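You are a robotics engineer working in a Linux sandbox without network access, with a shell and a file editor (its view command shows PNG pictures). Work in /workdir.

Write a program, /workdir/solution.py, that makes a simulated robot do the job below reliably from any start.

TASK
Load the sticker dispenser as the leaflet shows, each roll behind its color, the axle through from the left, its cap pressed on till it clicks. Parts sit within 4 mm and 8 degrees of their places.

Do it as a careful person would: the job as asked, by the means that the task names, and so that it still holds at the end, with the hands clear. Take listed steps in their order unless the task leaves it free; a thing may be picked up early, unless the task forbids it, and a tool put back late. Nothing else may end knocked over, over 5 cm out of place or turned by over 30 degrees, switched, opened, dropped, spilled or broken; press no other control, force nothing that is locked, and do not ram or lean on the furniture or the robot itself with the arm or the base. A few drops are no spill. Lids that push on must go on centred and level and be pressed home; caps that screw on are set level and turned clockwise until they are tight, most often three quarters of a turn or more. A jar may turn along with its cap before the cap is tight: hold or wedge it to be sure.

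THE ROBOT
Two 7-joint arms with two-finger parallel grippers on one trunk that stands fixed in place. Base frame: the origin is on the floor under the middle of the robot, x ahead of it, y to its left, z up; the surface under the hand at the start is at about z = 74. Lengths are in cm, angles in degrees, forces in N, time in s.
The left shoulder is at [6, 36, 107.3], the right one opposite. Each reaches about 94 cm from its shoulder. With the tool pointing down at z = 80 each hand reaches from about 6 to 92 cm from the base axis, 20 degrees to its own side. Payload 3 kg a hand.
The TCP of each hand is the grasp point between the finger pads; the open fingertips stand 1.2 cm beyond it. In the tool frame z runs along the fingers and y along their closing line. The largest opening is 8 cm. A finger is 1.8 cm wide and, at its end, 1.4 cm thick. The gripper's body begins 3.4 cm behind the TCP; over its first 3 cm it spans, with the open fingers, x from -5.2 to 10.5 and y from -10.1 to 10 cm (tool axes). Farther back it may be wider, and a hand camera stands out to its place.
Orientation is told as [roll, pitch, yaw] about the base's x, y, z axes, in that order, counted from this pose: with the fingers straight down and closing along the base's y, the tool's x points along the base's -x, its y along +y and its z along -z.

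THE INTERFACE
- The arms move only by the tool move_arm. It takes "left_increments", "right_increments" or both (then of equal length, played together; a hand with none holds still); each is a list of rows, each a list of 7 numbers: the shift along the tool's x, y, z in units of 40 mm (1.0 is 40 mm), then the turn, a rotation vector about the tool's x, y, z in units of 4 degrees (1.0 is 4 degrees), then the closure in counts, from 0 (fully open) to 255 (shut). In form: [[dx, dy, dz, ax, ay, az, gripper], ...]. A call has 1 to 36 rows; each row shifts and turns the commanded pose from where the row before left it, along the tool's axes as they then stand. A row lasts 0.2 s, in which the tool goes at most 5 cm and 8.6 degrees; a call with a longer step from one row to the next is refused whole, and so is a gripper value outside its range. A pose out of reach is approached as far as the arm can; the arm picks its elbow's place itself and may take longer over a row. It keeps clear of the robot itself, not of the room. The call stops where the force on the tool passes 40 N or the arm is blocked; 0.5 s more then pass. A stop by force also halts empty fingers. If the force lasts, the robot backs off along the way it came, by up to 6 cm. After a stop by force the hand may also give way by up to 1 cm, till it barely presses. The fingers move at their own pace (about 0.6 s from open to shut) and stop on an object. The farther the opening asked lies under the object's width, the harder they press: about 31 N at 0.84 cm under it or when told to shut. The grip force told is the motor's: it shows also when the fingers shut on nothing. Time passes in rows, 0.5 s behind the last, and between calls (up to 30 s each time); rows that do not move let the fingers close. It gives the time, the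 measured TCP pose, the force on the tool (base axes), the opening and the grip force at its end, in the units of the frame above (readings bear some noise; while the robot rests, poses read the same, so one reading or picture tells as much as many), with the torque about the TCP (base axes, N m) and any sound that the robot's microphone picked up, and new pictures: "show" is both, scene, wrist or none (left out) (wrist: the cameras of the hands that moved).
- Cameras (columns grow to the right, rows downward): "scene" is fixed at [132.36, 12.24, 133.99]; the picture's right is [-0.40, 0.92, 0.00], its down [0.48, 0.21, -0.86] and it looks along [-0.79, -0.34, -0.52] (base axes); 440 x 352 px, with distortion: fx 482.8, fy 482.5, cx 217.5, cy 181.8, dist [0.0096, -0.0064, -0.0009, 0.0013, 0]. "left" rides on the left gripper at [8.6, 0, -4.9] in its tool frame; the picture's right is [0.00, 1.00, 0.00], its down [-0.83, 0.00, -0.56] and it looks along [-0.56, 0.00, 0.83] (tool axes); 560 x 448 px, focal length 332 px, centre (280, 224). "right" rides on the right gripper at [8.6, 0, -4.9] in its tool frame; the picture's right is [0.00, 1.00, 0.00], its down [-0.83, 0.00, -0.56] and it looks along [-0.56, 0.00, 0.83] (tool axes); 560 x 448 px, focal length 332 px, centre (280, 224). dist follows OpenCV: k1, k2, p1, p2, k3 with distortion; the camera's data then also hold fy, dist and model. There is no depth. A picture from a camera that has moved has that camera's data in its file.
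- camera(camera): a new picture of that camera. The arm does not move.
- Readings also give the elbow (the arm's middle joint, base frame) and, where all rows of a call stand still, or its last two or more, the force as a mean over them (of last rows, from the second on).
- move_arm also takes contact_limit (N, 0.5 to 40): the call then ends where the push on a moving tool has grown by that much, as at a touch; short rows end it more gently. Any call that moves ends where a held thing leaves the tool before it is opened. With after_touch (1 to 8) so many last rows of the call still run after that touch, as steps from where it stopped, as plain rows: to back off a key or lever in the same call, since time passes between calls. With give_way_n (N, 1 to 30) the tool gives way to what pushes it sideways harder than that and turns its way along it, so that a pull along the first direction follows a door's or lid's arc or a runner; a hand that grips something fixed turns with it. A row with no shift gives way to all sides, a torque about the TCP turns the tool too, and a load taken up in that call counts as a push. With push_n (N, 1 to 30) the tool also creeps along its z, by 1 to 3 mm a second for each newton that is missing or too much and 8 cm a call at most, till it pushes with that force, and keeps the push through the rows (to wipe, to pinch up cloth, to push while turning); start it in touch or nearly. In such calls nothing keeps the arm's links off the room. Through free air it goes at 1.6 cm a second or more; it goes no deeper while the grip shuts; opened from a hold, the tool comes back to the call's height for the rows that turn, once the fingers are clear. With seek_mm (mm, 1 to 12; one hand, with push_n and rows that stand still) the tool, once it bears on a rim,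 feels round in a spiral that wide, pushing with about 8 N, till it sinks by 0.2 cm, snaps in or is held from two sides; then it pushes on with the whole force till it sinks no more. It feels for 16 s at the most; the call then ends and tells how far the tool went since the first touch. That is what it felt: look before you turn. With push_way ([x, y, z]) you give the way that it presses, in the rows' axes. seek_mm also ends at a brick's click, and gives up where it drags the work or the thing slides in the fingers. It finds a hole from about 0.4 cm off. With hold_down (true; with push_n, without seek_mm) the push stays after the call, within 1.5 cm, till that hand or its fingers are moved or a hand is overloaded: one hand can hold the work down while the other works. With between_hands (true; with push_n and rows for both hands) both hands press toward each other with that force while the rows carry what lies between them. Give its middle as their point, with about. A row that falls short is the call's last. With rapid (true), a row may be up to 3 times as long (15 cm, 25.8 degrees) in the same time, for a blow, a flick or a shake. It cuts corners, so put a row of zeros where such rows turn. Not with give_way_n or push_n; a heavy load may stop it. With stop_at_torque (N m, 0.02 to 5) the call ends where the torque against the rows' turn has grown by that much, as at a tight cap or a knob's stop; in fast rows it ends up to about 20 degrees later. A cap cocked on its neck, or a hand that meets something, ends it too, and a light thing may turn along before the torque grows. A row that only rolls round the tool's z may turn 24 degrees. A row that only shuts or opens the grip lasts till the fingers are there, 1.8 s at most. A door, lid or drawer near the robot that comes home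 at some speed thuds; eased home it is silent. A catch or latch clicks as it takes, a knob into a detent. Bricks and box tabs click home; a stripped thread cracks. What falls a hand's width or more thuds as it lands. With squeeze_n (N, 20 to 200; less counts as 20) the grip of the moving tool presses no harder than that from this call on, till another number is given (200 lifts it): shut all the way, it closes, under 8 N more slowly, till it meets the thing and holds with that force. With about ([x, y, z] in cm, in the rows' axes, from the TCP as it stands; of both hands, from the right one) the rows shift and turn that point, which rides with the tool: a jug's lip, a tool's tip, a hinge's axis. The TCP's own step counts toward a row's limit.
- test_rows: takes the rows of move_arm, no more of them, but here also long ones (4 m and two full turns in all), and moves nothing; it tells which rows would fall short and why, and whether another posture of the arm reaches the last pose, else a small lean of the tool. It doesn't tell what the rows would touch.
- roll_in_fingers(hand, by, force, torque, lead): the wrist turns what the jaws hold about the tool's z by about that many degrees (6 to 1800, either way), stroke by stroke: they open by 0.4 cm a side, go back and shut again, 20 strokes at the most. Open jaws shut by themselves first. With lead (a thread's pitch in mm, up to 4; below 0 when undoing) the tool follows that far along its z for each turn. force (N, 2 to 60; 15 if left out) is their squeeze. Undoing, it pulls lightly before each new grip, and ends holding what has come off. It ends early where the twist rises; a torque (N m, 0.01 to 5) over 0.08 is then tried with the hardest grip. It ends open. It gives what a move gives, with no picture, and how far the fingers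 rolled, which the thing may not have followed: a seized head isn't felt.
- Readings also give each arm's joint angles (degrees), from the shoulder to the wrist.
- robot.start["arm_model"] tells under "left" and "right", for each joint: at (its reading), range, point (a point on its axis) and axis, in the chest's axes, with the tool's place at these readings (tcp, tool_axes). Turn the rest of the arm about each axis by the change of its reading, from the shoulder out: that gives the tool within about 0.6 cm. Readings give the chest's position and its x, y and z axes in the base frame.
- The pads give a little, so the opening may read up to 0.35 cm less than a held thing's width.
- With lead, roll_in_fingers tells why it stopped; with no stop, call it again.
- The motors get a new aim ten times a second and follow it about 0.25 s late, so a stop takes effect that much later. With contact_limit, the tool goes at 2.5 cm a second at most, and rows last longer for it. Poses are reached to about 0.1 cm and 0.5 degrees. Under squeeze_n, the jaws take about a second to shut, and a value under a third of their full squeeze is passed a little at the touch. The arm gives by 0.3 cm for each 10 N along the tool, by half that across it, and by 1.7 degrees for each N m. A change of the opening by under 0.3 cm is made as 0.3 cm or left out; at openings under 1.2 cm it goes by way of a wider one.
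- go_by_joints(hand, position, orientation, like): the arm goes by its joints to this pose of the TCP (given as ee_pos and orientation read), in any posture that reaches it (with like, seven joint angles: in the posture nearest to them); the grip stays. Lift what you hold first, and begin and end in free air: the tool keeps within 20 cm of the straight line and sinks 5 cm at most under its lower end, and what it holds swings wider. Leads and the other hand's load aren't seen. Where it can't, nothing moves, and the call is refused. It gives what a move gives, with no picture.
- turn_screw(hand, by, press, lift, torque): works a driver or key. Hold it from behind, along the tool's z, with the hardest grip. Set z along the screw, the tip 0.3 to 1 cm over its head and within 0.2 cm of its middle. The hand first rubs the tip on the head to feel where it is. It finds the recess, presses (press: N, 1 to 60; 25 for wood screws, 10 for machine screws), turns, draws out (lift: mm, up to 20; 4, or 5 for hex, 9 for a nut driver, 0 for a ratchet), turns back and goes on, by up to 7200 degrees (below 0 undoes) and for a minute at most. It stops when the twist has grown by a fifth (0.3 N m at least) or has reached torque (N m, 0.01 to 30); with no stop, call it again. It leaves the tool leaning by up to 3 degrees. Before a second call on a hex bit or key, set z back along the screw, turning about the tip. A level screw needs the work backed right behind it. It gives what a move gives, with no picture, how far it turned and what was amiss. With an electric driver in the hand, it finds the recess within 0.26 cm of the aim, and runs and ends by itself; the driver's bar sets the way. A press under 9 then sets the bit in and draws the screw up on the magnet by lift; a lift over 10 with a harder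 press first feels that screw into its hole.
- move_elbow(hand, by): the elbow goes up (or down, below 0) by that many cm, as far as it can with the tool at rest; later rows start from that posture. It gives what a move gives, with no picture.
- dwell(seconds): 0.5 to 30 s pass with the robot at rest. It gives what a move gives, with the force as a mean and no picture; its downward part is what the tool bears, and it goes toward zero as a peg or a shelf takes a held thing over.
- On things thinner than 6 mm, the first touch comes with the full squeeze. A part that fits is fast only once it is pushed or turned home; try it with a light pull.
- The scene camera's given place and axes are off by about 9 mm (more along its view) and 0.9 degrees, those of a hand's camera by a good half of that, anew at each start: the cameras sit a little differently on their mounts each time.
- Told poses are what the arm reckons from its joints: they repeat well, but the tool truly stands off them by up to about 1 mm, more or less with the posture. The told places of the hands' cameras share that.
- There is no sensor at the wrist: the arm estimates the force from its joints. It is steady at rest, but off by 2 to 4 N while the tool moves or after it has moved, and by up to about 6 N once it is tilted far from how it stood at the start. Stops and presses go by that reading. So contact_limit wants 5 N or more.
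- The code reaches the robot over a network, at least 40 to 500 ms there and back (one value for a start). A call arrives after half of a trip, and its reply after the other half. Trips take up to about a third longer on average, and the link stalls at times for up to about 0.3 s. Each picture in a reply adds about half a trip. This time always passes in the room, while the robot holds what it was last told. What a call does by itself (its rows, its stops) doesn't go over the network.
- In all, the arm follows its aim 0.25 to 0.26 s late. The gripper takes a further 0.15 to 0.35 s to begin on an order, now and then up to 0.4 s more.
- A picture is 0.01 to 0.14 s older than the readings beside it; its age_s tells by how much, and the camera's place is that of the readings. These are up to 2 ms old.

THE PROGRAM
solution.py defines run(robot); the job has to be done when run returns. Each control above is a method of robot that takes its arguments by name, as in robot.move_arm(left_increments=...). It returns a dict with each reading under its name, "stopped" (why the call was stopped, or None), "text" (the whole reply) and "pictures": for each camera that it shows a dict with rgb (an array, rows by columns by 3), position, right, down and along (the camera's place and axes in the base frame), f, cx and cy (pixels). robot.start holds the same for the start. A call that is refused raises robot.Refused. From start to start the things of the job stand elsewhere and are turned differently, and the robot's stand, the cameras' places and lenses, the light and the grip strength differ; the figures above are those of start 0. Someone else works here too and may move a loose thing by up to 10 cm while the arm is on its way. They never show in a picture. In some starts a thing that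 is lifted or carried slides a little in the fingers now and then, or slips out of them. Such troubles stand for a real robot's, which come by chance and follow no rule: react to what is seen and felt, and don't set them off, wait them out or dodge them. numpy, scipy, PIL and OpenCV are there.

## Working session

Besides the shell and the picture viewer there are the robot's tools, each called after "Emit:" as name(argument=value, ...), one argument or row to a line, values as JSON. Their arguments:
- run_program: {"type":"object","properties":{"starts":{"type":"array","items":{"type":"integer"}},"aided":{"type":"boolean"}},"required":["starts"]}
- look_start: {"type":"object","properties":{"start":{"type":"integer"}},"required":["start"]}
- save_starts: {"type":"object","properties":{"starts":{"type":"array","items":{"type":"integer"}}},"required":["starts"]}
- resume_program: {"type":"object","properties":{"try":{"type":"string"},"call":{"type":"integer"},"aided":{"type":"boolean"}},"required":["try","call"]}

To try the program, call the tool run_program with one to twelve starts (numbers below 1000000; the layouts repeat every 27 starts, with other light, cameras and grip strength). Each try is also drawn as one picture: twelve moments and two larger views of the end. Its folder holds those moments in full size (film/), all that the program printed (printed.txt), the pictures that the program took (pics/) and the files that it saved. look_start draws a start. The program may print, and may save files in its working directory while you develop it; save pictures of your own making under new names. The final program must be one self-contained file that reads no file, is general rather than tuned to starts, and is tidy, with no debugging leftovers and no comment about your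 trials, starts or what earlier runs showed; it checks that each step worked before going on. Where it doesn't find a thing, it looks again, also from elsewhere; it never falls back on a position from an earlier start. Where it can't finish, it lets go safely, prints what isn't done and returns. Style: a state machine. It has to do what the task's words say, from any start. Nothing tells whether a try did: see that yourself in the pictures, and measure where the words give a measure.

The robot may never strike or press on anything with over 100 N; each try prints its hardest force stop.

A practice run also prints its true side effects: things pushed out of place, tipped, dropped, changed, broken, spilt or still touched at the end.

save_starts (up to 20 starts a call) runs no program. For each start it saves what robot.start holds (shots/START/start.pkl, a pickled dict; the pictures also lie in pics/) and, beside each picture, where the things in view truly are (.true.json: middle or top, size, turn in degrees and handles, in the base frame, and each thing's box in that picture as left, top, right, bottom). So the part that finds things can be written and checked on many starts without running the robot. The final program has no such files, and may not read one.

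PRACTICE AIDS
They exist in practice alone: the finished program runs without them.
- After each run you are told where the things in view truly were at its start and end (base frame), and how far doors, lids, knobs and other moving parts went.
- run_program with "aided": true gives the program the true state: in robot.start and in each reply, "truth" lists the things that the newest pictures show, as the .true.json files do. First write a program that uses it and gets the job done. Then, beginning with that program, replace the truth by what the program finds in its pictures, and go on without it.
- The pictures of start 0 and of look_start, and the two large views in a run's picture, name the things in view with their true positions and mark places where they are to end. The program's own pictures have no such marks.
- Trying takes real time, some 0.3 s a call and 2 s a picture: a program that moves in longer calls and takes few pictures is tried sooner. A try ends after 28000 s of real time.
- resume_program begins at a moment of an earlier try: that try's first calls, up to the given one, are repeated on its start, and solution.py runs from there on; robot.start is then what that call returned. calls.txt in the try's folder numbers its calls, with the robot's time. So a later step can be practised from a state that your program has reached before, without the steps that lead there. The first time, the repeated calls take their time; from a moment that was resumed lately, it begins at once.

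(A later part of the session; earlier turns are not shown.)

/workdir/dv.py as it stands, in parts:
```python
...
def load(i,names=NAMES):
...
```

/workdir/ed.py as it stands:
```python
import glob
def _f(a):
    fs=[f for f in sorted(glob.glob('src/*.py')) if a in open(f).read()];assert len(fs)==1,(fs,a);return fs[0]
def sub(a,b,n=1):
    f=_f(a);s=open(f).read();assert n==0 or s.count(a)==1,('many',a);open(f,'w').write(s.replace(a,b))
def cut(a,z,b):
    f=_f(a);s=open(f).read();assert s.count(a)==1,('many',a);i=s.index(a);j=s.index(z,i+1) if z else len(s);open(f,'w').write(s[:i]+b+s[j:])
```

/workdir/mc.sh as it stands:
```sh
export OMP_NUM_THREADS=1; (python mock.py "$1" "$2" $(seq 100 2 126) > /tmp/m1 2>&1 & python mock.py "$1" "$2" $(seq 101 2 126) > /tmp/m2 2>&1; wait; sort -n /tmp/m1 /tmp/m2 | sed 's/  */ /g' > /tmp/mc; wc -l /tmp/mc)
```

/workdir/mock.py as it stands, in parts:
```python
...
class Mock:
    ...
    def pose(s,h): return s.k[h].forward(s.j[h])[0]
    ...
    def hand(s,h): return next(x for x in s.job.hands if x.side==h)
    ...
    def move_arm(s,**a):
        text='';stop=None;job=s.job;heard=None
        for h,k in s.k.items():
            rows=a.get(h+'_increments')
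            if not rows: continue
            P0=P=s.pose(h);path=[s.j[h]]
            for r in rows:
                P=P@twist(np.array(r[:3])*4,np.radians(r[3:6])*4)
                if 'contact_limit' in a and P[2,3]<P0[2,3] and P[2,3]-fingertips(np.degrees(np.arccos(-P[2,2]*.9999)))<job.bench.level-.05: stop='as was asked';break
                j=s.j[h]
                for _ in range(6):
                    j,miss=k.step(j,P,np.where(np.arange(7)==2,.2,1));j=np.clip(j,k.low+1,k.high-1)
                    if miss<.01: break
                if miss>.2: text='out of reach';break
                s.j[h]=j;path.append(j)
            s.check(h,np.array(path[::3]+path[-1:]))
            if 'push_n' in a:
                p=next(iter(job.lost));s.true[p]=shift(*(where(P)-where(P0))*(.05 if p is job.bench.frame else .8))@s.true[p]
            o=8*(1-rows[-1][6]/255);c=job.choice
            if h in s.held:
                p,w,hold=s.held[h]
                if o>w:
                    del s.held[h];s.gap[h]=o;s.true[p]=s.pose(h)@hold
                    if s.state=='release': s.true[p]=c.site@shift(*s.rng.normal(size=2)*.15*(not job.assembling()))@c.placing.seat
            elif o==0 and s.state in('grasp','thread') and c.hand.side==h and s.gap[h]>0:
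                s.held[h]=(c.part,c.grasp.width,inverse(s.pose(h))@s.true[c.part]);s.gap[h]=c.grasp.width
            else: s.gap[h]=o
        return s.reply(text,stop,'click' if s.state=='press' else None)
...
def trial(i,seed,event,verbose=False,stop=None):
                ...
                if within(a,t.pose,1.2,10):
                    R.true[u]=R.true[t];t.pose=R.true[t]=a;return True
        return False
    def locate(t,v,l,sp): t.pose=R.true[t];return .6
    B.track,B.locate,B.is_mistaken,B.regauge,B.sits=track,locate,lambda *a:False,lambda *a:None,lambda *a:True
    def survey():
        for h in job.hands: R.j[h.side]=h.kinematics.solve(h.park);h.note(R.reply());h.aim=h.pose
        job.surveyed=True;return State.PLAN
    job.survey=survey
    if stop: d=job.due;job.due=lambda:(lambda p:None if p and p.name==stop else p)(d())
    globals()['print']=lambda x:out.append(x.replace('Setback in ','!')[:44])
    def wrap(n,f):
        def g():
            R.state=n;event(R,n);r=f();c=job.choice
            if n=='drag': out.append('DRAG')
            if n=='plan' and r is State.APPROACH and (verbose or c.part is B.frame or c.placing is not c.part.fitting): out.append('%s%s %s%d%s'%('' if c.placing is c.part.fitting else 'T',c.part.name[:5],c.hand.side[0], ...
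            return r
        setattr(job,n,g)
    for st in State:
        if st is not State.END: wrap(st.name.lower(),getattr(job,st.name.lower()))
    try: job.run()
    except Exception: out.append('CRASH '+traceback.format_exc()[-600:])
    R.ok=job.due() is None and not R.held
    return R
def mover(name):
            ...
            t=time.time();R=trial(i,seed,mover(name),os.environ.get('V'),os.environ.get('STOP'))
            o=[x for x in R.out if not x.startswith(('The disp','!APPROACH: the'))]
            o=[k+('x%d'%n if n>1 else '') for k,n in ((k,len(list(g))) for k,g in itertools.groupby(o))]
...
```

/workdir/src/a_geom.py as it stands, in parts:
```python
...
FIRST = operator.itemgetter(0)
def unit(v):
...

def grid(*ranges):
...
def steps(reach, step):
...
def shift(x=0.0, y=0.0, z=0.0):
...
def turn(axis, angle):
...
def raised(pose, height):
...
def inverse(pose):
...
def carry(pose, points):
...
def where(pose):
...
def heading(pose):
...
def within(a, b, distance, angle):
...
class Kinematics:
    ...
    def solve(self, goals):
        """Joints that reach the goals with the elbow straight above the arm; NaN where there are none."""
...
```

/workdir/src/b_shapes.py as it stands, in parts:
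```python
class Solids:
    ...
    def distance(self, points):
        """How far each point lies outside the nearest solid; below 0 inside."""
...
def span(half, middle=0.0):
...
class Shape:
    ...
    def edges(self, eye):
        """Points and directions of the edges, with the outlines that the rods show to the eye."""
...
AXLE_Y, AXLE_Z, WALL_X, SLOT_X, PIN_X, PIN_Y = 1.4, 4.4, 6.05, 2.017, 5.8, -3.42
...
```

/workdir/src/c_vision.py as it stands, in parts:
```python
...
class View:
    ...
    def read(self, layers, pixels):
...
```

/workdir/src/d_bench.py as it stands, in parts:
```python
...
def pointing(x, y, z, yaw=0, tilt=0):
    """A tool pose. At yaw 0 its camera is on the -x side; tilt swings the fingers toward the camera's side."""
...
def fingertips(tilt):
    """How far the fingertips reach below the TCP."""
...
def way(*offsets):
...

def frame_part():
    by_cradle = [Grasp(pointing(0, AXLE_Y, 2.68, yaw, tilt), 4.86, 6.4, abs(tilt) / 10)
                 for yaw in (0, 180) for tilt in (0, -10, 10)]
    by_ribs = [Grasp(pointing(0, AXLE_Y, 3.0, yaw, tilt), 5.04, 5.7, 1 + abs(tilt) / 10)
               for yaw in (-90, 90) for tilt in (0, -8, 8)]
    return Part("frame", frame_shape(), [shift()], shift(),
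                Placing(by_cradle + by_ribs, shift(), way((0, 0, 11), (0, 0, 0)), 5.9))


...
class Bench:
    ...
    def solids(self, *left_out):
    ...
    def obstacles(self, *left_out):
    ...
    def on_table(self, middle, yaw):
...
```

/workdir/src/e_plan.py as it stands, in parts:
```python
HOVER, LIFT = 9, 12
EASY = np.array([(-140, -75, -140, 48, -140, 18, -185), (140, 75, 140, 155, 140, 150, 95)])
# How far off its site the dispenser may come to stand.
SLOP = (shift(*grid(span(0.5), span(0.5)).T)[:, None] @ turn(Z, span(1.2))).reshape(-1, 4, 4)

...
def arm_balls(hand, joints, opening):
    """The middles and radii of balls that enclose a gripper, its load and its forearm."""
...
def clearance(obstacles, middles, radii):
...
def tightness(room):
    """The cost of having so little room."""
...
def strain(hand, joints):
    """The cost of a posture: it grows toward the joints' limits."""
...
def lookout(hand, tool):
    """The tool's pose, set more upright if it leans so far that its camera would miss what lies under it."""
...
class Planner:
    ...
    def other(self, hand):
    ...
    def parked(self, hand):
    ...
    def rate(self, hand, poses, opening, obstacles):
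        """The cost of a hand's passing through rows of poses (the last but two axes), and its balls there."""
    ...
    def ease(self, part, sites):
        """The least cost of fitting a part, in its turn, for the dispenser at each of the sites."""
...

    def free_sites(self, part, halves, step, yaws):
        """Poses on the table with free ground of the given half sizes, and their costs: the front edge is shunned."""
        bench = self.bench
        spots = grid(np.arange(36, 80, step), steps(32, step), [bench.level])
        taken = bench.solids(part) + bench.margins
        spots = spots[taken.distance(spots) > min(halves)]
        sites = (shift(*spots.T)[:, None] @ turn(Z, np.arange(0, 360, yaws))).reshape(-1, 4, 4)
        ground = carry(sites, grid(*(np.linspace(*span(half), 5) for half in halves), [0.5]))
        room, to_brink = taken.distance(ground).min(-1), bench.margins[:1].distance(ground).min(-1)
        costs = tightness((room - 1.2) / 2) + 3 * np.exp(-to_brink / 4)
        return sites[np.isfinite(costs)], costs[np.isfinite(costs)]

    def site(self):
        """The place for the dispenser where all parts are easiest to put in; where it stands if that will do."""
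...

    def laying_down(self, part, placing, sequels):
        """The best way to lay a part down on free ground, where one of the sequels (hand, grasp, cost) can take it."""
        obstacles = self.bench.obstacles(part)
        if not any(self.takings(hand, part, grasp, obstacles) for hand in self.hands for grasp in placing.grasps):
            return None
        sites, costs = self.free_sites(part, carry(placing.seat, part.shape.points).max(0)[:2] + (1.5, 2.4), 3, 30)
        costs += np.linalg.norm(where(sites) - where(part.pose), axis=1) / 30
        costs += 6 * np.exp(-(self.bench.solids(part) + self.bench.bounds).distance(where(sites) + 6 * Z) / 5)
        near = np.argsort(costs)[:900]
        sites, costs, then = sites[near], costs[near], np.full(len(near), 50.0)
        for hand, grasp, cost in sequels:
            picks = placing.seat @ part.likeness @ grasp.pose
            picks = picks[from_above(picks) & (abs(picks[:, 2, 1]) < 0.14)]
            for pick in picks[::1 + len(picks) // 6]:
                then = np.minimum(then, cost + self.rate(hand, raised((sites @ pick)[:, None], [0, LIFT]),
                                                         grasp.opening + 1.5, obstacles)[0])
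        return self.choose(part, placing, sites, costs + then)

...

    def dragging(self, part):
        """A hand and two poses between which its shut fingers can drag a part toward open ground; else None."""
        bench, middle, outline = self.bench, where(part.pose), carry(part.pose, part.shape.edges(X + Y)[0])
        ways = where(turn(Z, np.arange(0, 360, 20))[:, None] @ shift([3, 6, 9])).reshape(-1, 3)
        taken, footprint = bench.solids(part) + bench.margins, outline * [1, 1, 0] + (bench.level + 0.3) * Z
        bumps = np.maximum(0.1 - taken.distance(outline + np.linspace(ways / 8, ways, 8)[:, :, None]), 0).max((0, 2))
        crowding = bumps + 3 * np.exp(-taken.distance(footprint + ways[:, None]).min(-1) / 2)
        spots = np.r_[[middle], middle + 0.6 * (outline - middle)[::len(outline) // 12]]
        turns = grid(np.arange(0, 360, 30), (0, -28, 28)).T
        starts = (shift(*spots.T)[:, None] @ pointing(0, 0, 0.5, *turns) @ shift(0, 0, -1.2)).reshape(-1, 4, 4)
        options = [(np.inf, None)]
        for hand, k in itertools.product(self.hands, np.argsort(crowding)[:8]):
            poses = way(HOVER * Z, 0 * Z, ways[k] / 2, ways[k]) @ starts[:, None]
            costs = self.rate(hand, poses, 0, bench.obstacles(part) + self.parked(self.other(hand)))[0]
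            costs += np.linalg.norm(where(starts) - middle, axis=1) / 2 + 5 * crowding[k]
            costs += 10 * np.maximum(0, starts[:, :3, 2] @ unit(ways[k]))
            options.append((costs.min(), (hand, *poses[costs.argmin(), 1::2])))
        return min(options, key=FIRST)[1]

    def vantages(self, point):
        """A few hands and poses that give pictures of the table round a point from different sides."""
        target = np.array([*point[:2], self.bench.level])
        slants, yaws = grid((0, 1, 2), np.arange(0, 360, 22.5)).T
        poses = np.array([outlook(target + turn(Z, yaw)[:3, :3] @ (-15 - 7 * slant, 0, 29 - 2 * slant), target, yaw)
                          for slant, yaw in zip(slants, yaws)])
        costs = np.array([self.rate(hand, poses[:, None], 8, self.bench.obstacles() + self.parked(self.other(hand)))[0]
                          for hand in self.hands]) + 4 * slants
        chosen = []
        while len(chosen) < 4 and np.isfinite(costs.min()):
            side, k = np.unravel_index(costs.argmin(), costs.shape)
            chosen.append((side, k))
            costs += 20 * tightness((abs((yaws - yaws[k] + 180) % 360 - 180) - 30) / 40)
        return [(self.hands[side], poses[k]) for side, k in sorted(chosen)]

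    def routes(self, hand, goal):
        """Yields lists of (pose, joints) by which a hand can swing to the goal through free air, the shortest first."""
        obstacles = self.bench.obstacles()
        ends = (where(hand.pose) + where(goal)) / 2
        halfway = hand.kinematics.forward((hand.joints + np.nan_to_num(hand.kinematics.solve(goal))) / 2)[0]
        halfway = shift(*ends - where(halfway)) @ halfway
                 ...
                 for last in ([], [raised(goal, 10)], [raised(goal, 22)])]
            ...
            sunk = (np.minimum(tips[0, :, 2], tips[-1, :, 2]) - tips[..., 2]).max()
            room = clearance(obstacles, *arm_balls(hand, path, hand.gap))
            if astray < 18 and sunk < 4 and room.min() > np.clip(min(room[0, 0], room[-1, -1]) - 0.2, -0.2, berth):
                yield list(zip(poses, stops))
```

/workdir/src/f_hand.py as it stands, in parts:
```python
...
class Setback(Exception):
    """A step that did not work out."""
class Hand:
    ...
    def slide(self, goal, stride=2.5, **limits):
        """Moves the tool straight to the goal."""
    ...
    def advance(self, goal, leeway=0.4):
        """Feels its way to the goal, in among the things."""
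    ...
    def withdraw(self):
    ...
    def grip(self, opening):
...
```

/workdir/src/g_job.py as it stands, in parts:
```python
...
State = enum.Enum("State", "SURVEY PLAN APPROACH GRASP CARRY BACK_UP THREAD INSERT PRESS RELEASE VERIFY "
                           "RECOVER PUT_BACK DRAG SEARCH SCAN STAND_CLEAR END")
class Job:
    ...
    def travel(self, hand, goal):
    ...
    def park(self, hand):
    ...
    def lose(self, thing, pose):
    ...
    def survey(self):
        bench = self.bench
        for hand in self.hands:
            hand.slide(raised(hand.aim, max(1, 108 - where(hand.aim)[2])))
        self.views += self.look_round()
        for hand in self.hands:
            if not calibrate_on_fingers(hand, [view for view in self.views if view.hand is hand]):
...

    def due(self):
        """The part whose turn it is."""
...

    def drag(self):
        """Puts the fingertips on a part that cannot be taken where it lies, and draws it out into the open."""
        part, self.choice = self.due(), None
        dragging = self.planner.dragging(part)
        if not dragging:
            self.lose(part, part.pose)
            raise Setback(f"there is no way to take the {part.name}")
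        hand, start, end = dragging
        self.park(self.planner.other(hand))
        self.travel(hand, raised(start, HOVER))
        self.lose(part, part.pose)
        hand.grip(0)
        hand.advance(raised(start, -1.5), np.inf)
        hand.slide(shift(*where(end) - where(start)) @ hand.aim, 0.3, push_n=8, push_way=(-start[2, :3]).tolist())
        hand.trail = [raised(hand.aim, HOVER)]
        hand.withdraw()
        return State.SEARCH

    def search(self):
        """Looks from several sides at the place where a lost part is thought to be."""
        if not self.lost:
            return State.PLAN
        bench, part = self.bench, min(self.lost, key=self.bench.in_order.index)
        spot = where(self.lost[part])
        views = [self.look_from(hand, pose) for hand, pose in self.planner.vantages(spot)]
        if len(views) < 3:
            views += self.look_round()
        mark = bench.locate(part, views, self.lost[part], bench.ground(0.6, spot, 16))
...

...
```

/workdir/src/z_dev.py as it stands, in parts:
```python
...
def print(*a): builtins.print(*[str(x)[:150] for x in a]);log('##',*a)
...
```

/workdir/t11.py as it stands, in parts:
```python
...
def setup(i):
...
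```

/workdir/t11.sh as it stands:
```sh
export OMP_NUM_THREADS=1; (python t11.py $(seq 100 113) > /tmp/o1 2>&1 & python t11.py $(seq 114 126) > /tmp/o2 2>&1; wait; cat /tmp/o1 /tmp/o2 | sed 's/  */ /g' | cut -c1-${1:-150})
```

```bash
cd /workdir && cat > q.py <<'E'
from ed import *
cut("    def free_sites(self, part","    def laying_down(",'''    def ground_costs(self, part, halves, sites):
        """The costs of sites for free ground of the given half sizes. The front edge is shunned."""
        bench = self.bench
        ground = carry(sites, grid(*(np.linspace(*span(half), 5) for half in halves), [0.5]))
        room = (bench.solids(part) + bench.margins).distance(ground).min(-1)
        return tightness((room - 1.2) / 2) + 3 * np.exp(-bench.margins[:1].distance(ground).min(-1) / 4)

    def free_sites(self, part, halves, step, yaws):
        """Poses on the table with free ground of the given half sizes, and their costs."""
        bench = self.bench
        spots = grid(np.arange(36, 80, step), steps(32, step), [bench.level])
        spots = spots[(bench.solids(part) + bench.margins).distance(spots) > min(halves)]
        sites = (shift(*spots.T)[:, None] @ turn(Z, np.arange(0, 360, yaws))).reshape(-1, 4, 4)
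        costs = self.ground_costs(part, halves, sites)
        return sites[np.isfinite(costs)], costs[np.isfinite(costs)]

    def shortlist(self, sites, count):
        """So many sites for the dispenser, with their costs, as suit the hardest steps best."""
        bench, frame = self.bench, self.bench.frame
        costs = self.ground_costs(frame, FOOT, sites)
        for part, kept in ((bench.axle, 400), (bench.cap, 150), (frame, count)):
            costs = costs + self.ease(part, sites)
            best = np.argsort(costs)[:kept]
            sites, costs = sites[best], costs[best]
        return sites, costs

    def site(self):
        """The place for the dispenser where all parts are easiest to put in; where it stands if that will do."""
        bench, frame = self.bench, self.bench.frame
        sites, _ = self.shortlist(self.free_sites(frame, FOOT, 2, 15)[0], 30)
        nearby, _ = self.shortlist((sites[:8, None] @ NEARBY).reshape(-1, 4, 4), 30)
        sites = np.r_[sites, nearby]
        costs = self.ground_costs(frame, FOOT, sites) + self.ease(frame, sites)
        if within(frame.pose, bench.on_table(where(frame.pose), heading(frame.pose)), 0.3, 2):
            sites, costs = np.r_[[frame.pose], sites], np.r_[-3, costs]
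        for part in bench.parts:
            more = self.ease(part, (sites[:, None] @ SLOP).reshape(-1, 4, 4))
            costs += np.minimum(more * (2 if part.fitting.backing else 1), 200).reshape(-1, len(SLOP)).mean(1)
        self.cost = costs.min()
        return sites[costs.argmin()] if costs.min() < 200 else None

''')
sub("        return sites, costs\n\n    def site","        return sites\n\n    def site")
sub('So many sites for the dispenser, with their costs, as suit the hardest steps best.','So many of the sites for the dispenser as suit the hardest steps best.')
sub("sites, _ = self.shortlist","sites = self.shortlist")
sub("""        nearby, _ = self.shortlist((sites[:8, None] @ NEARBY).reshape(-1, 4, 4), 30)
        sites = np.r_[sites, nearby]
""","""        sites = np.r_[sites, self.shortlist((sites[:8, None] @ NEARBY).reshape(-1, 4, 4), 30)]
""")
sub("""# How far off its site the dispenser may come to stand.
""","""# The dispenser's half sizes, the finer steps by which its site is sought, and how far off it may come to stand.
FOOT = (7.5, 5.5)
NEARBY = (shift(*grid(steps(1, 0.5), steps(1, 0.5)).T)[:, None] @ turn(Z, steps(5, 5))).reshape(-1, 4, 4)
""")
E
python q.py; sed -i "s/'!APPROACH: the'/'!APPROACH: the '/" mock.py; sh t11.sh 170
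```

```text
100 21+2s 6.9 [ 66 -19] -7 -> [43 -2] -90 r9:2.0 r4:0.0 r4:0.0 l0:0.1 l0:0.2 l0:0.0 l1:0.6 Tl[ 54 -18] r1:0.8 l0:0.2
101 22+3s 6.2 [ 55 -28] 31 -> [ 42 -10] -90 l0:1.0 r4:0.0 r4:0.0 l0:0.0 l0:0.1 l0:0.0 l3:1.3 Tr[ 57 -30] r0:0.6 l0:0.1
102 21+2s 4.8 [ 58 -20] 75 -> [ 56 -20] -25 l3:0.1 r0:0.0 r0:0.0 l0:0.0 l0:0.0 l1:0.0 l0:0.9 Tl[51 0] r0:0.8 r0:0.2
103 15+2s 11.3 [ 60 -24] 93 -> [37 -8] -80 r5:1.2 r4:0.0 r4:0.0 l0:0.0 l0:0.0 l0:0.1 l3:3.1 Tr[ 63 -24] r0:1.1 l0:0.1
104 20+2s 6.8 [ 62 -20] -153 -> [ 57 -19] -30 r3:0.0 r4:0.0 r0:0.0 l0:0.0 l1:0.0 l1:0.0 l0:1.3 Tl[39 -3] r1:1.4 l0:0.2
105 20+3s 4.1 [ 56 -27] 87 -> [ 52 -24] -15 r0:0.6 r0:0.0 r0:0.0 l1:0.0 l1:0.0 l1:0.0 l0:0.8 Tr[36 -9] r0:0.5 r0:0.2
106 19+2s 3.1 [ 63 -20] -162 -> [46 -1] -5 r3:0.0 r0:0.0 r0:0.0 l0:0.0 r0:0.0 l0:0.0 r1:0.4 Tr[ 63 -21] l0:0.6 l0:0.3
107 12+2s 5.4 [81 5] -16 -> [60 3] -90 l1:1.0 l0:0.0 l0:0.0 r1:0.0 r1:0.0 r1:0.0 l1:0.6 Tr[ 69 -12] r0:0.6 r3:0.2
108 19+2s 6.0 [ 56 -26] 179 -> [44 -5] -5 r3:0.2 r0:0.0 r0:0.0 l1:0.0 l1:0.0 l0:0.0 r1:0.9 Tr[ 57 -24] r0:0.6 r1:1.6
109 22+2s 4.5 [ 61 -15] -8 -> [ 60 -17] -15 r0:0.0 r0:0.0 r0:0.1 l0:0.0 r1:0.0 l0:0.0 l1:1.1 Tl[45 0] r0:0.8 l0:0.2
110 19+2s 3.6 [ 60 -23] -7 -> [ 53 -20] -20 r0:0.0 r0:0.0 r0:0.0 l0:0.0 l0:0.0 l1:0.0 l0:0.7 Tl[42 -3] r0:0.6 r3:0.2
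111 19+2s 5.0 [ 63 -25] -168 -> [ 55 -20] 165 r0:0.0 r0:0.0 r4:0.0 l0:0.0 l0:0.0 l1:0.0 r1:1.0 Tl[39 -6] l1:0.7 r0:0.2
112 15+2s 6.6 [ 55 -35] -20 -> [44 -9] -10 r0:0.1 r0:0.0 r0:0.0 l0:0.0 l0:0.0 l1:0.0 r1:0.9 Tr[ 60 -33] r0:0.5 r1:1.5
113 16+2s 7.5 [ 62 -21] -113 -> [44 0] 5 r3:0.0 r0:0.0 r5:0.8 l0:0.0 r0:0.0 l0:0.0 r1:1.7 Tr[ 66 -24] r0:0.6 l0:0.3
114 23+3s 6.0 [ 63 -24] 26 -> [44 -8] -10 r0:0.0 r0:0.0 r4:0.0 l0:0.0 l0:0.4 l1:0.0 r1:1.0 Tl[ 60 -24] l0:0.5 l0:0.2
115 21+3s 4.4 [ 54 -23] 175 -> [ 55 -21] 160 r3:0.0 r0:0.0 r4:0.0 l1:0.3 l0:0.0 l0:0.0 r1:0.9 Tl[39 -6] l1:0.5 r0:0.2
116 21+2s 2.6 [ 56 -16] -92 -> [ 58 -19] -10 r3:0.0 r0:0.0 r0:0.0 l1:0.0 l0:0.0 l1:0.0 l1:0.5 Tl[36 -3] r0:0.6 l3:0.1
117 18+2s 6.0 [ 75 -26] -92 -> [45 -3] 0 r3:0.0 r0:0.0 r0:0.0 l0:0.0 l1:0.0 l0:0.0 r1:0.8 Tr[ 60 -27] r0:0.6 r2:1.6
118 20+2s 3.3 [ 65 -10] 101 -> [ 59 -13] -10 l3:0.0 l0:0.0 r0:0.0 l0:0.0 r0:0.0 l0:0.0 l1:0.8 Tl[36 3] r0:0.6 r0:0.2
119 11+2s 13.8 [ 70 -18] 4 -> [ 67 -16] -50 r0:0.0 r1:0.8 r3:1.4 l0:0.0 r1:0.0 r0:0.0 l3:4.6 Tl[60 6] r1:0.7 r0:0.1
120 17+2s 6.9 [ 78 -20] -13 -> [44 -3] 0 r9:1.0 r5:0.8 r4:0.0 l0:0.0 r1:0.1 l0:0.2 r1:0.9 Tr[ 63 -21] l0:0.6 r0:0.3
121 23+2s 2.2 [ 58 -15] -2 -> [ 54 -18] -10 r0:0.0 r0:0.0 r0:0.0 l1:0.0 l1:0.0 l0:0.0 l1:0.4 Tl[42 0] r0:0.5 l3:0.2
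122 22+3s 3.9 [ 60 -22] 15 -> [ 55 -21] -25 r0:0.0 r0:0.0 r0:0.0 l0:0.0 l0:0.0 l0:0.0 l0:0.8 Tl[45 0] r0:0.6 l0:0.2
123 20+3s 3.3 [ 58 -23] -110 -> [ 53 -23] -20 r3:0.0 r0:0.0 r0:0.0 l0:0.0 l1:0.0 l0:0.0 l0:0.6 Tr[36 -3] r0:0.7 l0:0.2
124 23+2s 3.2 [ 63 -17] -65 -> [ 58 -19] -10 r0:0.0 r0:0.0 r0:0.0 l0:0.0 l0:0.0 l0:0.0 l1:0.8 Tl[42 0] r0:0.5 l3:0.3
125 12+2s 8.7 [78 -5] 43 -> [46 -6] -65 r0:0.3 l0:0.0 l0:0.0 r1:0.1 r1:0.0 r1:0.3 l3:2.0 Tr[75 -6] r0:0.7 l0:0.2
126 14+2s 10.4 [ 69 -12] -143 -> [42 4] 95 r9:1.0 l5:0.8 l3:1.4 l1:0.1 r0:0.0 r0:0.1 r3:1.7 Tl[ 69 -12] l0:0.9 l3:0.2
```

```bash
cd /workdir && sh mc.sh none "[0]"; grep -E "FAIL|!|:" /tmp/mc | cut -c1-260; sort -k5 /tmp/mc | cut -d' ' -f1,5 | head -6 | tr '\n' ' '
```

```text
27 /tmp/mc
100 0 FAIL 47s arm13.3rec frame r9[43 -2]|!APPROACH: there is no free way for the righ|frame r9[43 -2]|!APPROACH: there is no free way for the righ|!RECOVER: there is no free way for the rightx9|!RECOVER: a pose is out of reachx14|Not in place: green roll, yel
103 0 FAIL 19s arm12.5app frame r5[37 -8]|!THREAD: a pose is out of reachx12|Not in place: axle, cap, guide bar
104 0 FAIL 24s arm13.6bac frame r3[ 57 -19]|!THREAD: a pose is out of reachx9|!RECOVER: a pose is out of reachx15|Not in place: axle, cap, guide bar
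105 arm-0.3bac 109 arm-0.3rel 115 arm-0.4rel 124 arm-1.3bac 116 arm-1.3bac 118 arm-1.4rel 
```

```bash
cd /workdir && cat > t44.py <<'E'
from mock import *
import mock
i=int(sys.argv[1]);name=sys.argv[2];seed=int(sys.argv[3]);log=[]
for m in ('move_arm','go_by_joints'):
    def w(f,m=m):
        def g(s,**a):
            r=f(s,**a)
            for h in s.k:
                if h+'_increments' in a or a.get('hand')==h: log.append((s.state,m[:2],h[0],where(s.pose(h)),s.j[h].round().astype(int),r['text']))
            return r
        return g
    setattr(Mock,m,w(getattr(Mock,m)))
ev=mover(name);skip=[int(os.environ.get('SKIP',0))]
def event(R,st):
    ev(R,st)
    if st=='recover':
        skip[0]-=1
        if skip[0]<0:
            for l in log[-int(os.environ.get('N',6)):]: builtins.print(*l)
            builtins.print(R.out);raise SystemExit
trial(i,seed,event)
E
for i in 100 103 104; do python t44.py $i none 0 | sed 's/  */ /g'; done
```

```text
approach mo r [ 42. -28. 135.] [ 13 -28 0 105 0 103 13] 
['frame r9[43 -2]', '!APPROACH: there is no free way for the righ']
back_up mo l [34.8 14.3 85.3] [ 39 -3 -2 163 0 20 -43] 
back_up mo r [ 42. -28. 130.] [ 13 -31 0 115 0 96 13] 
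back_up go r [ 40.3 -17. 87.3] [ 18 0 0 155 69 43 38] 
back_up mo r [ 40.3 -17. 78.3] [ 19 18 0 149 83 40 21] 
back_up mo r [ 40.1 -15.5 78.3] [ 21 18 1 148 85 39 21] 
thread mo l [34.8 14.4 78.8] [ 39 12 -2 162 2 7 -45] out of reach
['frame r5[37 -8]', '!THREAD: a pose is out of reach']
back_up mo l [38.5 -6.4 85.3] [ 53 17 -1 136 -10 19 -148] 
back_up mo r [ 42. -28. 130.] [ 13 -31 0 115 0 96 13] 
back_up go r [ 66. -22.3 87.5] [ 8 39 0 89 18 77 -151] 
back_up mo r [ 66. -22.3 78.5] [ 8 48 0 88 19 70 -153] 
back_up mo r [ 64.7 -21.6 78.5] [ 9 46 0 91 20 68 -153] 
thread mo l [38.4 -6.5 79.3] [ 54 26 -2 134 -13 11 -146] out of reach
['frame r3[ 57 -19]', '!THREAD: a pose is out of reach']
```

```bash
cd /workdir && sed -i 's/np.where(np.arange(7)==2,.2,1)/np.where(np.arange(7)==2,.6,1)/; s/for _ in range(6):/for _ in range(12):/' mock.py; cat > t45.py <<'E'
from mock import *
def event(R,st):
    if st=='approach':
        j=R.job;c=j.choice;h=c.hand;g=lookout(h,raised(c.pick,HOVER));q=h.kinematics.solve(g);P=builtins.print
        P(g,q,h.joints,strain(h,q));ob=j.bench.obstacles()
        for z in (0,10,22): m,r=arm_balls(h,h.kinematics.solve(raised(g,z)),8);d=ob.distance(m)-r;P(z,d.min(),d.argmin()-len(r),h.kinematics.solve(raised(g,z)))
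        m,r=arm_balls(h,np.linspace(h.joints,q,10),8);d=ob.distance(m)-r;P(d.min(1),d.argmin(1)-len(r),j.bench.bounds.distance(m[0])[-9:]-r[-9:]);raise SystemExit
trial(100,0,event)
E
python t45.py;for i in 103 104; do python t44.py $i none 0 | sed 's/  */ /g'; done
```

```text
[[ -0.1  -1.   -0.   67.1]
 [ -1.    0.1   0.  -18.3]
 [ -0.    0.   -1.   85.8]
 [  0.    0.    0.    1. ]] [ 16.1  31.3   0.  107.7   0.2  41.2 -67.4] [ 12.5 -31.2   0.  115.4   0.   95.8  12.5] 0.0
0 4.7539291448945225 -47 [ 16.1  31.3   0.  107.7   0.2  41.2 -67.4]
10 7.902323856864513 -9 [ 16.1  22.    0.  105.8   0.1  52.3 -67.4]
22 6.906939133050436 -9 [ 16.1  15.2   0.   97.3   0.1  67.6 -67.4]
[-0.4  0.5  1.5  2.5  3.6  4.8  5.9  7.   8.1  4.8] [ -9  -9  -9  -9  -9  -9  -9  -9  -9 -47] [-0.4  1.4  3.3  7.2 10.5 10.4 16.4 19.6 20. ]
```

```bash
cd /workdir && cat > q.py <<'E'
from ed import *
cut("            room = clearance(obstacles, *arm_balls(hand, path, hand.gap))","                yield list",'''            middles, radii = arm_balls(hand, path, hand.gap)
            room = obstacles.distance(middles) - radii
            at_ends = np.minimum(room[0, 0], np.maximum(room[-1, -1], -radii / 4))
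            if astray < 18 and sunk < 4 and (room > np.minimum(at_ends - 0.2, berth)).all():
''')
E
python q.py; time STOP="green roll" sh mc.sh frame "[1,2,3]"; grep -E "FAIL|!|:|DRAG|Tframe" /tmp/mc | cut -c1-260
```

```text
Still running in the background as job /tmp/bash_jobs.1000/74692e3bb72a (pid 9607).
```

```bash
cd /workdir && sleep 420; cat /tmp/m1 /tmp/m2 | wc -l; cat /tmp/m1 /tmp/m2| sed 's/  */ /g' | grep -E "FAIL|!|:|DRAG|Tframe"  | cut -c1-260
```

```text
64
100 1 ok 40s arm27.8car frame r9[43 -2]|moved[ 72 -21]-4|frame r9[43 -2]|Not in place: green roll, yellow roll, red r
100 2 ok 41s arm27.6car frame r9[43 -2]|moved[ 74 -19]-8|frame r3[43 -2]|Not in place: green roll, yellow roll, red r
100 3 ok 44s arm27.8car frame r9[43 -2]|moved[ 73 -19]0|frame r10[43 -2]|Not in place: green roll, yellow roll, red r
102 1 ok 47s arm18.0app frame l3[ 56 -20]|moved[ 63 -21]93|frame r3[ 56 -20]|Not in place: green roll, yellow roll, red r
102 2 ok 47s arm18.0app frame l3[ 56 -20]|moved[ 66 -20]88|frame r0[ 56 -20]|Not in place: green roll, yellow roll, red r
102 3 ok 45s arm18.0app frame l3[ 56 -20]|moved[ 65 -19]71|frame r0[ 56 -20]|Not in place: green roll, yellow roll, red r
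104 1 ok 42s arm16.2sea frame r3[ 57 -19]|moved[ 69 -20]-152|frame r3[ 57 -19]|Not in place: green roll, yellow roll, red r
104 2 ok 46s arm16.2sea frame r3[ 57 -19]|moved[ 68 -19]-158|frame r3[ 57 -19]|Not in place: green roll, yellow roll, red r
104 3 ok 46s arm16.2sea frame r3[ 57 -19]|moved[ 70 -19]-159|frame r3[ 57 -19]|Not in place: green roll, yellow roll, red r
106 1 ok 46s arm16.1app frame r3[46 -1]|moved[ 69 -22]-168|frame r3[46 -1]|Not in place: green roll, yellow roll, red r
106 2 ok 46s arm16.1app frame r3[46 -1]|moved[ 69 -23]-162|frame r3[46 -1]|Not in place: green roll, yellow roll, red r
106 3 ok 48s arm16.1app frame r3[46 -1]|moved[ 70 -21]-171|frame r3[46 -1]|Not in place: green roll, yellow roll, red r
108 1 ok 43s arm27.9sta frame r3[44 -5]|moved[ 65 -28]174|frame r9[44 -5]|Not in place: green roll, yellow roll, red r
108 2 ok 45s arm27.9sta frame r3[44 -5]|moved[ 61 -24]161|frame r3[44 -5]|Not in place: green roll, yellow roll, red r
108 3 ok 43s arm27.9sta frame r3[44 -5]|moved[ 65 -27]-174|frame r0[44 -5]|Not in place: green roll, yellow roll, red r
110 1 ok 46s arm14.2sea frame r0[ 53 -20]|moved[ 68 -22]-20|frame r10[ 53 -20]|Not in place: green roll, yellow roll, red r
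110 2 ok 48s arm14.2sea frame r0[ 53 -20]|moved[ 67 -23]-25|frame r9[ 53 -20]|Not in place: green roll, yellow roll, red r
110 3 ok 49s arm14.2sea frame r0[ 53 -20]|moved[ 68 -24]-23|frame r9[ 53 -20]|Not in place: green roll, yellow roll, red r
112 1 ok 39s arm29.3sta frame r0[44 -9]|moved[ 59 -31]-27|frame r0[44 -9]|Not in place: green roll, yellow roll, red r
112 2 ok 38s arm29.3sta frame r0[44 -9]|moved[ 58 -29]-2|frame r0[44 -9]|Not in place: green roll, yellow roll, red r
112 3 ok 39s arm29.3sta frame r0[44 -9]|moved[ 60 -33]-19|frame r0[44 -9]|Not in place: green roll, yellow roll, red r
114 1 ok 56s arm29.7sta frame r0[44 -8]|moved[ 57 -25]30|frame r0[44 -8]|Not in place: green roll, yellow roll, red r
114 2 ok 53s arm15.5app frame r0[44 -8]|moved[ 57 -25]44|frame l0[42 -6]|Not in place: green roll, yellow roll, red r
114 3 ok 53s arm29.2sta frame r0[44 -8]|moved[ 57 -24]10|frame r3[42 -6]|Not in place: green roll, yellow roll, red r
116 1 ok 51s arm32.1app frame r3[ 58 -19]|moved[ 64 -19]-76|frame r0[ 58 -19]|Not in place: green roll, yellow roll, red r
116 2 ok 49s arm32.1app frame r3[ 58 -19]|moved[ 63 -16]-96|frame r3[ 58 -19]|Not in place: green roll, yellow roll, red r
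116 3 ok 50s arm32.1app frame r3[ 58 -19]|moved[ 61 -15]-90|frame r3[ 58 -19]|Not in place: green roll, yellow roll, red r
118 1 ok 51s arm21.3sta frame l3[ 59 -13]|moved[ 59 -14]81|frame l3[ 59 -13]|Not in place: green roll, yellow roll, red r
118 2 ok 52s arm21.2sta frame l3[ 59 -13]|moved[ 60 -13]112|frame l3[ 59 -13]|Not in place: green roll, yellow roll, red r
118 3 ok 53s arm21.4sta frame l3[ 59 -13]|moved[ 58 -13]113|frame l3[ 59 -13]|Not in place: green roll, yellow roll, red r
120 1 ok 43s arm27.1sta frame r9[44 -3]|moved[ 85 -21]-3|frame r1[44 -3]|Not in place: green roll, yellow roll, red r
120 2 ok 42s arm27.2sta frame r9[44 -3]|moved[ 70 -17]-11|frame r0[44 -3]|Not in place: green roll, yellow roll, red r
120 3 ok 41s arm27.0sta frame r9[44 -3]|moved[ 72 -19]-24|frame r9[44 -3]|Not in place: green roll, yellow roll, red r
122 1 ok 53s arm14.9sea frame r0[ 55 -21]|moved[ 65 -18]-3|frame r0[ 55 -21]|Not in place: green roll, yellow roll, red r
101 1 ok 44s arm14.0sea frame l0[ 42 -10]|moved[ 62 -26]26|frame r2[ 43 -10]|Not in place: green roll, yellow roll, red r
101 2 ok 46s arm14.0sea frame l0[ 42 -10]|moved[ 62 -30]27|frame r6[ 42 -10]|Not in place: green roll, yellow roll, red r
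101 3 ok 49s arm14.0sea frame l0[ 42 -10]|moved[ 63 -30]38|frame r6[ 42 -10]|Not in place: green roll, yellow roll, red r
103 1 ok 35s arm13.3app frame r5[37 -8]|moved[ 69 -23]86|frame r5[37 -8]|Not in place: green roll, yellow roll, red r
103 2 ok 35s arm13.3app frame r5[37 -8]|moved[ 66 -24]78|frame r5[37 -8]|Not in place: green roll, yellow roll, red r
103 3 ok 33s arm13.3app frame r5[37 -8]|moved[ 65 -22]81|frame r5[37 -8]|Not in place: green roll, yellow roll, red r
105 1 ok 42s arm32.8sta frame r0[ 52 -24]|moved[ 61 -25]72|frame r0[ 52 -24]|Not in place: green roll, yellow roll, red r
105 2 ok 41s arm32.8sta frame r0[ 52 -24]|moved[ 51 -28]92|frame r3[ 52 -24]|Not in place: green roll, yellow roll, red r
105 3 ok 45s arm32.8sta frame r0[ 52 -24]|moved[ 62 -29]75|frame r0[ 52 -24]|Not in place: green roll, yellow roll, red r
107 1 ok 348s arm24.1car frame l1[60 3]|moved[82 0]-14|DRAGx20|frame l1[60 3]|Not in place: green roll, yellow roll, red r
107 2 ok 32s arm23.6car frame l1[60 3]|moved[85 10]-5|frame l1[60 3]|Not in place: green roll, yellow roll, red r
107 3 ok 32s arm23.9car frame l1[60 3]|moved[82 11]-20|frame l5[60 3]|Not in place: green roll, yellow roll, red r
109 1 ok 56s arm19.1sea frame r0[ 60 -17]|moved[ 63 -20]10|frame r0[ 60 -17]|Not in place: green roll, yellow roll, red r
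109 2 ok 55s arm19.1sea frame r0[ 60 -17]|moved[ 65 -18]-6|frame r0[ 60 -17]|Not in place: green roll, yellow roll, red r
109 3 ok 55s arm19.1sea frame r0[ 60 -17]|moved[ 66 -15]6|frame l3[ 60 -17]|Not in place: green roll, yellow roll, red r
111 1 ok 48s arm32.7sta frame r0[ 55 -20]|moved[ 58 -24]176|frame r0[ 55 -20]|Not in place: green roll, yellow roll, red r
111 2 ok 46s arm32.6sta frame r0[ 55 -20]|moved[ 68 -28]-169|frame r0[ 55 -20]|Not in place: green roll, yellow roll, red r
111 3 ok 46s arm32.7sta frame r0[ 55 -20]|moved[ 72 -28]-164|frame r0[ 55 -21]|Not in place: green roll, yellow roll, red r
113 1 ok 40s arm15.6sea frame r3[44 0]|moved[ 68 -21]-115|frame r3[44 0]|Not in place: green roll, yellow roll, red r
113 2 ok 41s arm15.6sea frame r3[44 0]|moved[ 70 -24]-116|frame r3[44 0]|Not in place: green roll, yellow roll, red r
113 3 ok 39s arm15.6sea frame r3[44 0]|moved[ 67 -21]-101|frame r3[44 0]|Not in place: green roll, yellow roll, red r
115 1 ok 51s arm32.7sta frame r3[ 54 -24]|moved[ 61 -21]-166|frame r0[ 54 -22]|Not in place: green roll, yellow roll, red r
115 2 ok 52s arm32.8sta frame r3[ 54 -24]|moved[ 63 -22]156|frame r0[ 54 -22]|Not in place: green roll, yellow roll, red r
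115 3 ok 56s arm32.7sta frame r3[ 54 -24]|moved[ 59 -26]172|frame r0[ 54 -22]|Not in place: green roll, yellow roll, red r
117 1 ok 49s arm28.0sta frame r3[45 -3]|moved[ 69 -24]-102|frame r3[45 -3]|Not in place: green roll, yellow roll, red r
117 2 ok 48s arm28.1sta frame r3[45 -3]|moved[ 84 -27]-84|frame r10[51 -2]|Not in place: green roll, yellow roll, red r
117 3 ok 48s arm28.0sta frame r3[45 -3]|moved[ 68 -24]-73|frame r0[45 -3]|Not in place: green roll, yellow roll, red r
119 1 ok 27s arm32.2app frame r0[ 67 -16]|moved[ 80 -17]9|frame r3[ 67 -16]|Not in place: green roll, yellow roll, red r
119 2 ok 27s arm32.2app frame r0[ 67 -16]|moved[ 65 -17]0|frame r3[ 67 -16]|Not in place: green roll, yellow roll, red r
119 3 ok 28s arm32.2app frame r0[ 67 -16]|moved[ 65 -21]-6|frame r0[ 67 -16]|Not in place: green roll, yellow roll, red r
```

```bash
cd /workdir && sed -i "s/('The disp',/('The disp','Not in',/" mock.py; grep -A7 "^DRAG" runs/034_start417/log.txt | cut -c1-140 | head -26; grep -B5 "force on the tool" runs/034_start417/log.txt | cut -c1-140 | head -7;  grep -E "FAIL|!|DRAG|Tframe" /tmp/mc | cut -c1-200
```

```text
DRAG
  49 go r 125.0 [88.68, -22.93, 85.54] F [2.3, 2.0, -1.6] g 8.0 [10, 61, 1, 62, -30, 39, -119]  
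  51 mo r 128.0 [88.68, -22.93, 85.53] F [2.4, 1.9, -1.6] g 0.0   
  52 mo r 132.1 [88.71, -22.92, 78.44] F [1.6, 0.6, -1.6] g 0.0  row 17 (right hand): TOUCH, as far along as the tool got 
  53 mo r 135.2 [86.4, -22.2, 78.15] F [13.2, -3.2, 10.2] g 0.0   
  54 mo r 137.2 [85.94, -22.07, 86.2] F [0.9, 1.8, -2.0] g 0.0   
SEARCH
  55 go r 141.2 [81.02, -21.41, 97.16] F [1.2, -0.1, -0.9] g 0.0 [12, 56, -2, 45, 4, 86, 10]  
--
DRAG
  65 go r 178.3 [88.12, -22.82, 85.54] F [1.4, -0.1, -2.7] g 8.0 [11, 59, 0, 64, -30, 38, -118]  
  67 mo r 181.6 [88.11, -22.81, 85.52] F [1.3, -0.1, -2.6] g 0.0   
  68 mo r 185.9 [88.14, -22.77, 78.48] F [3.3, -0.1, -1.0] g 0.0  row 17 (right hand): TOUCH, as far along as the tool got 
  69 mo r 188.9 [85.79, -22.07, 78.17] F [14.1, -3.5, 10.4] g 0.0   
  70 mo r 190.8 [85.36, -21.85, 86.31] F [1.1, 1.6, -2.9] g 0.0   
SEARCH
  71 go r 194.9 [80.52, -21.26, 97.04] F [2.5, 0.3, -1.3] g 0.0 [12, 54, -2, 49, 3, 84, 10]  
--
DRAG
  83 go l 236.3 [42.0, 30.04, 130.01] F [0.6, 0.2, 0.1] g 8.0 [9, -32, 0, 116, 0, 96, 9]  
  85 go r 241.7 [87.46, -22.71, 85.47] F [1.4, -1.0, -0.7] g 8.0 [10, 58, 1, 67, -32, 38, -117]  
  87 mo r 244.8 [87.47, -22.72, 85.51] F [1.7, -0.4, -1.4] g 0.0   
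  88 mo r 249.0 [87.55, -22.68, 78.41] F [1.0, 0.5, 1.1] g 0.0  row 17 (right hand): TOUCH, as far along as the tool got 
  89 mo r 251.8 [85.03, -22.87, 78.13] F [14.7, 0.5, 7.3] g 0.0   
  90 mo r 253.8 [84.63, -22.79, 86.37] F [3.1, 1.8, -2.2] g 0.0   
SEARCH
  108 mo r 305.3 [87.2, -19.86, 85.69] F [2.5, -0.6, 0.4] g 8.0   
  109 mo r 306.8 [87.19, -19.85, 85.68] F [2.6, -1.3, 0.2] g 6.4   
  110 mo r 311.2 [87.17, -19.79, 76.72] F [3.2, 1.1, -0.4] g 6.4   
  111 mo r 312.2 [87.18, -19.87, 76.7] F [2.8, 1.3, -1.3] g 6.4   
  112 mo r 313.2 [87.12, -19.78, 76.74] F [1.5, 0.3, -0.4] g 6.4   
  113 mo r 314.5 [87.1, -19.9, 76.56] F [1.2, -0.8, -0.5] g 6.4  row 1 (right hand): the force on the tool passed its limit at 40 N (the rea
## Setback in GRASP: stopped in row 1 (right hand): the force on the tool passed its limit at 40 N (the readings are from after the stop); t
100 0 FAIL 47s arm13.3rec frame r9[43 -2]|!APPROACH: there is no free way for the righ|frame r9[43 -2]|!APPROACH: there is no free way for the righ|!RECOVER: there is no free way for the rightx9|!RECO
103 0 FAIL 19s arm12.5app frame r5[37 -8]|!THREAD: a pose is out of reachx12|Not in place: axle, cap, guide bar
104 0 FAIL 24s arm13.6bac frame r3[ 57 -19]|!THREAD: a pose is out of reachx9|!RECOVER: a pose is out of reachx15|Not in place: axle, cap, guide bar
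```

```bash
cd /workdir && cat /tmp/m1 /tmp/m2| sed 's/  */ /g' | grep -E "FAIL|!|DRAG|Tframe"  | cut -c1-160; cat > t43.py <<'E'
from t11 import *
B,PL=setup(107)
for t in B.things: print(t.name,where(t.pose).round(),round(heading(t.pose)),end='; ')
f=B.frame;f.pose=B.on_table((82.5,0.5),-14);ob=B.obstacles(f)
for h in PL.hands:
    print()
    for n,g in enumerate(f.fitting.grasps):
        P=raised(f.pose@g.pose,[0,3,12]);j=h.kinematics.solve(P);print(h.side[0],n,strain(h,j).max().round(1),clearance(ob,*arm_balls(h,np.nan_to_num(j),g.opening)).min().round(1),end='; ')
E
python t43.py
```

```text
107 1 ok 348s arm24.1car frame l1[60 3]|moved[82 0]-14|DRAGx20|frame l1[60 3]|Not in place: green roll, yellow roll, red r
frame [82.  6. 74.] -16; leaflet [94.  4. 74.] -92; green roll [ 77. -22.  77.] -92; yellow roll [ 78. -10.  78.] 88; red roll [ 78. -16.  78.] -92; left plate [71. 19. 78.] 88; right plate [71. 23. 78.] -92; axle [70.  6. 76.] -92; cap [ 69. -14.  75.] -152; guide bar [ 61. -13.  75.] -77; 
l 0 inf 15.4; l 1 inf 9.9; l 2 inf 15.4; l 3 inf 15.4; l 4 inf 15.4; l 5 inf 9.9; l 6 inf 15.4; l 7 inf 15.4; l 8 inf 15.4; l 9 inf 15.4; l 10 inf 15.4; l 11 inf 15.4; 
r 0 inf 15.4; r 1 inf 15.4; r 2 inf 15.4; r 3 inf 15.4; r 4 inf 15.4; r 5 inf 15.4; r 6 inf 15.4; r 7 inf 15.4; r 8 inf 15.4; r 9 inf 15.4; r 10 inf 15.4; r 11 inf 15.4; 
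```

```bash
cd /workdir && cat > q.py <<'E'
from ed import *
cut("    def dragging(self, part):","    def vantages(",'''    def dragging(self, part):
        """A hand and two poses between which it can drag a part toward open ground within reach; else None."""
        bench, middle, outline = self.bench, where(part.pose), carry(part.pose, part.shape.edges(X + Y)[0])
        ways = where(turn(Z, np.arange(0, 360, 20))[:, None] @ shift([3, 6, 9])).reshape(-1, 3)
        taken, footprint = bench.solids(part) + bench.margins, outline * [1, 1, 0] + (bench.level + 0.3) * Z
        bumps = np.maximum(0.1 - taken.distance(outline + np.linspace(ways / 8, ways, 8)[:, :, None]), 0).max((0, 2))
        reach = np.min([np.linalg.norm(middle + ways - hand.kinematics.shoulder, axis=1) for hand in self.hands], 0)
        drawbacks = 3 * np.exp(-taken.distance(footprint + ways[:, None]).min(-1) / 2)
        drawbacks += bumps + np.maximum(0, reach - 82) / 2
        if part is bench.frame:
            starts, drawbacks = part.pose @ BY_WALL, drawbacks + 30 * bumps
        else:
            spots = np.r_[[middle], middle + 0.6 * (outline - middle)[::len(outline) // 12]]
            turns = grid(np.arange(0, 360, 30), (0, -28, 28)).T
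            starts = (shift(*spots.T)[:, None] @ pointing(0, 0, 0.5, *turns) @ shift(0, 0, -1.2)).reshape(-1, 4, 4)
        options = [(np.inf, None)]
        for hand, k in itertools.product(self.hands, np.argsort(drawbacks)[:8]):
            poses = way(HOVER * Z, 0 * Z, ways[k] / 2, ways[k]) @ starts[:, None]
            costs = self.rate(hand, poses, 0, bench.obstacles(part) + self.parked(self.other(hand)))[0]
            costs += np.linalg.norm(where(starts) - middle, axis=1) / 2 + 5 * drawbacks[k]
            costs += 10 * np.maximum(0, starts[:, :3, 2] @ unit(ways[k]))
            options.append((costs.min(), (hand, *poses[costs.argmin(), 1::2])))
        return min(options, key=FIRST)[1]

''')
sub('''def frame_part():
''','''# Tool poses in the frame's axes that pinch one of its walls.
BY_WALL = pointing(*grid(span(WALL_X - 0.25), [AXLE_Y], [5.6], span(90), steps(40, 20)).T)


def frame_part():
''')
cut("    def drag(self):","    def search(",'''    def drag(self):
        """Draws a part that cannot be taken out into the open: the frame by a wall, others under the fingertips."""
        part, self.choice = self.due(), None
        dragging = self.planner.dragging(part)
        if not dragging:
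            self.lose(part, part.pose)
            raise Setback(f"there is no way to take the {part.name}")
        hand, start, end = dragging
        self.park(self.planner.other(hand))
        self.travel(hand, raised(start, HOVER))
        self.lose(part, part.pose)
        self.setbacks += 1
        if part is self.bench.frame:
            hand.grip(2.5)
            hand.advance(start)
            hand.grip(0)
            hand.slide(end, 0.3)
            hand.grip(2.5)
        else:
            hand.grip(0)
            hand.advance(raised(start, -1.5), np.inf)
            hand.slide(end @ inverse(start) @ hand.aim, 0.3, push_n=8, push_way=(-start[2, :3]).tolist())
        hand.trail = [raised(hand.aim, HOVER)]
        hand.withdraw()
        return State.SEARCH

''')
sub('''            for hand in self.hands:
                hand.withdraw()
            return State.SEARCH if''','''            for hand in self.hands:
                hand.grip(max(hand.opening, 2.5))
                hand.withdraw()
            return State.SEARCH if''')
E
python q.py; cat >> mock.py <<'E'
E
python - <<'E'
s=open('/workdir/mock.py').read()
s=s.replace("""            if 'push_n' in a:
""","""            if 'push_n' in a or s.state=='drag' and s.gap[h]==0 and job.bench.frame in job.lost:
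""").replace("*(.05 if p is job.bench.frame else .8)","*.85")
s=s.replace("    job.survey=survey\n","""    job.survey=survey
    site=job.planner.site
    def cached():
        f='/tmp/site_%d.pkl'%i
        if B.frame.pose is not P['frame']: return site()
        if not os.path.exists(f): pickle.dump(site(),open(f,'wb'))
        return pickle.load(open(f,'rb'))
    job.planner.site=cached
""")
open('/workdir/mock.py','w').write(s)
E
STOP="green roll" python mock.py frame "[1]" 107; sleep 100; cat /tmp/mc | grep -E "FAIL|!|DRAG|Tframe"  | cut -c1-160
```

```text
107 1 ok 86s arm24.1car frame l1[60  3]|moved[82  0]-14|DRAG|frame l1[60  3]
100 0 FAIL 47s arm13.3rec frame r9[43 -2]|!APPROACH: there is no free way for the righ|frame r9[43 -2]|!APPROACH: there is no free way for the righ|!RECOVER: th
103 0 FAIL 19s arm12.5app frame r5[37 -8]|!THREAD: a pose is out of reachx12|Not in place: axle, cap, guide bar
104 0 FAIL 24s arm13.6bac frame r3[ 57 -19]|!THREAD: a pose is out of reachx9|!RECOVER: a pose is out of reachx15|Not in place: axle, cap, guide bar
```

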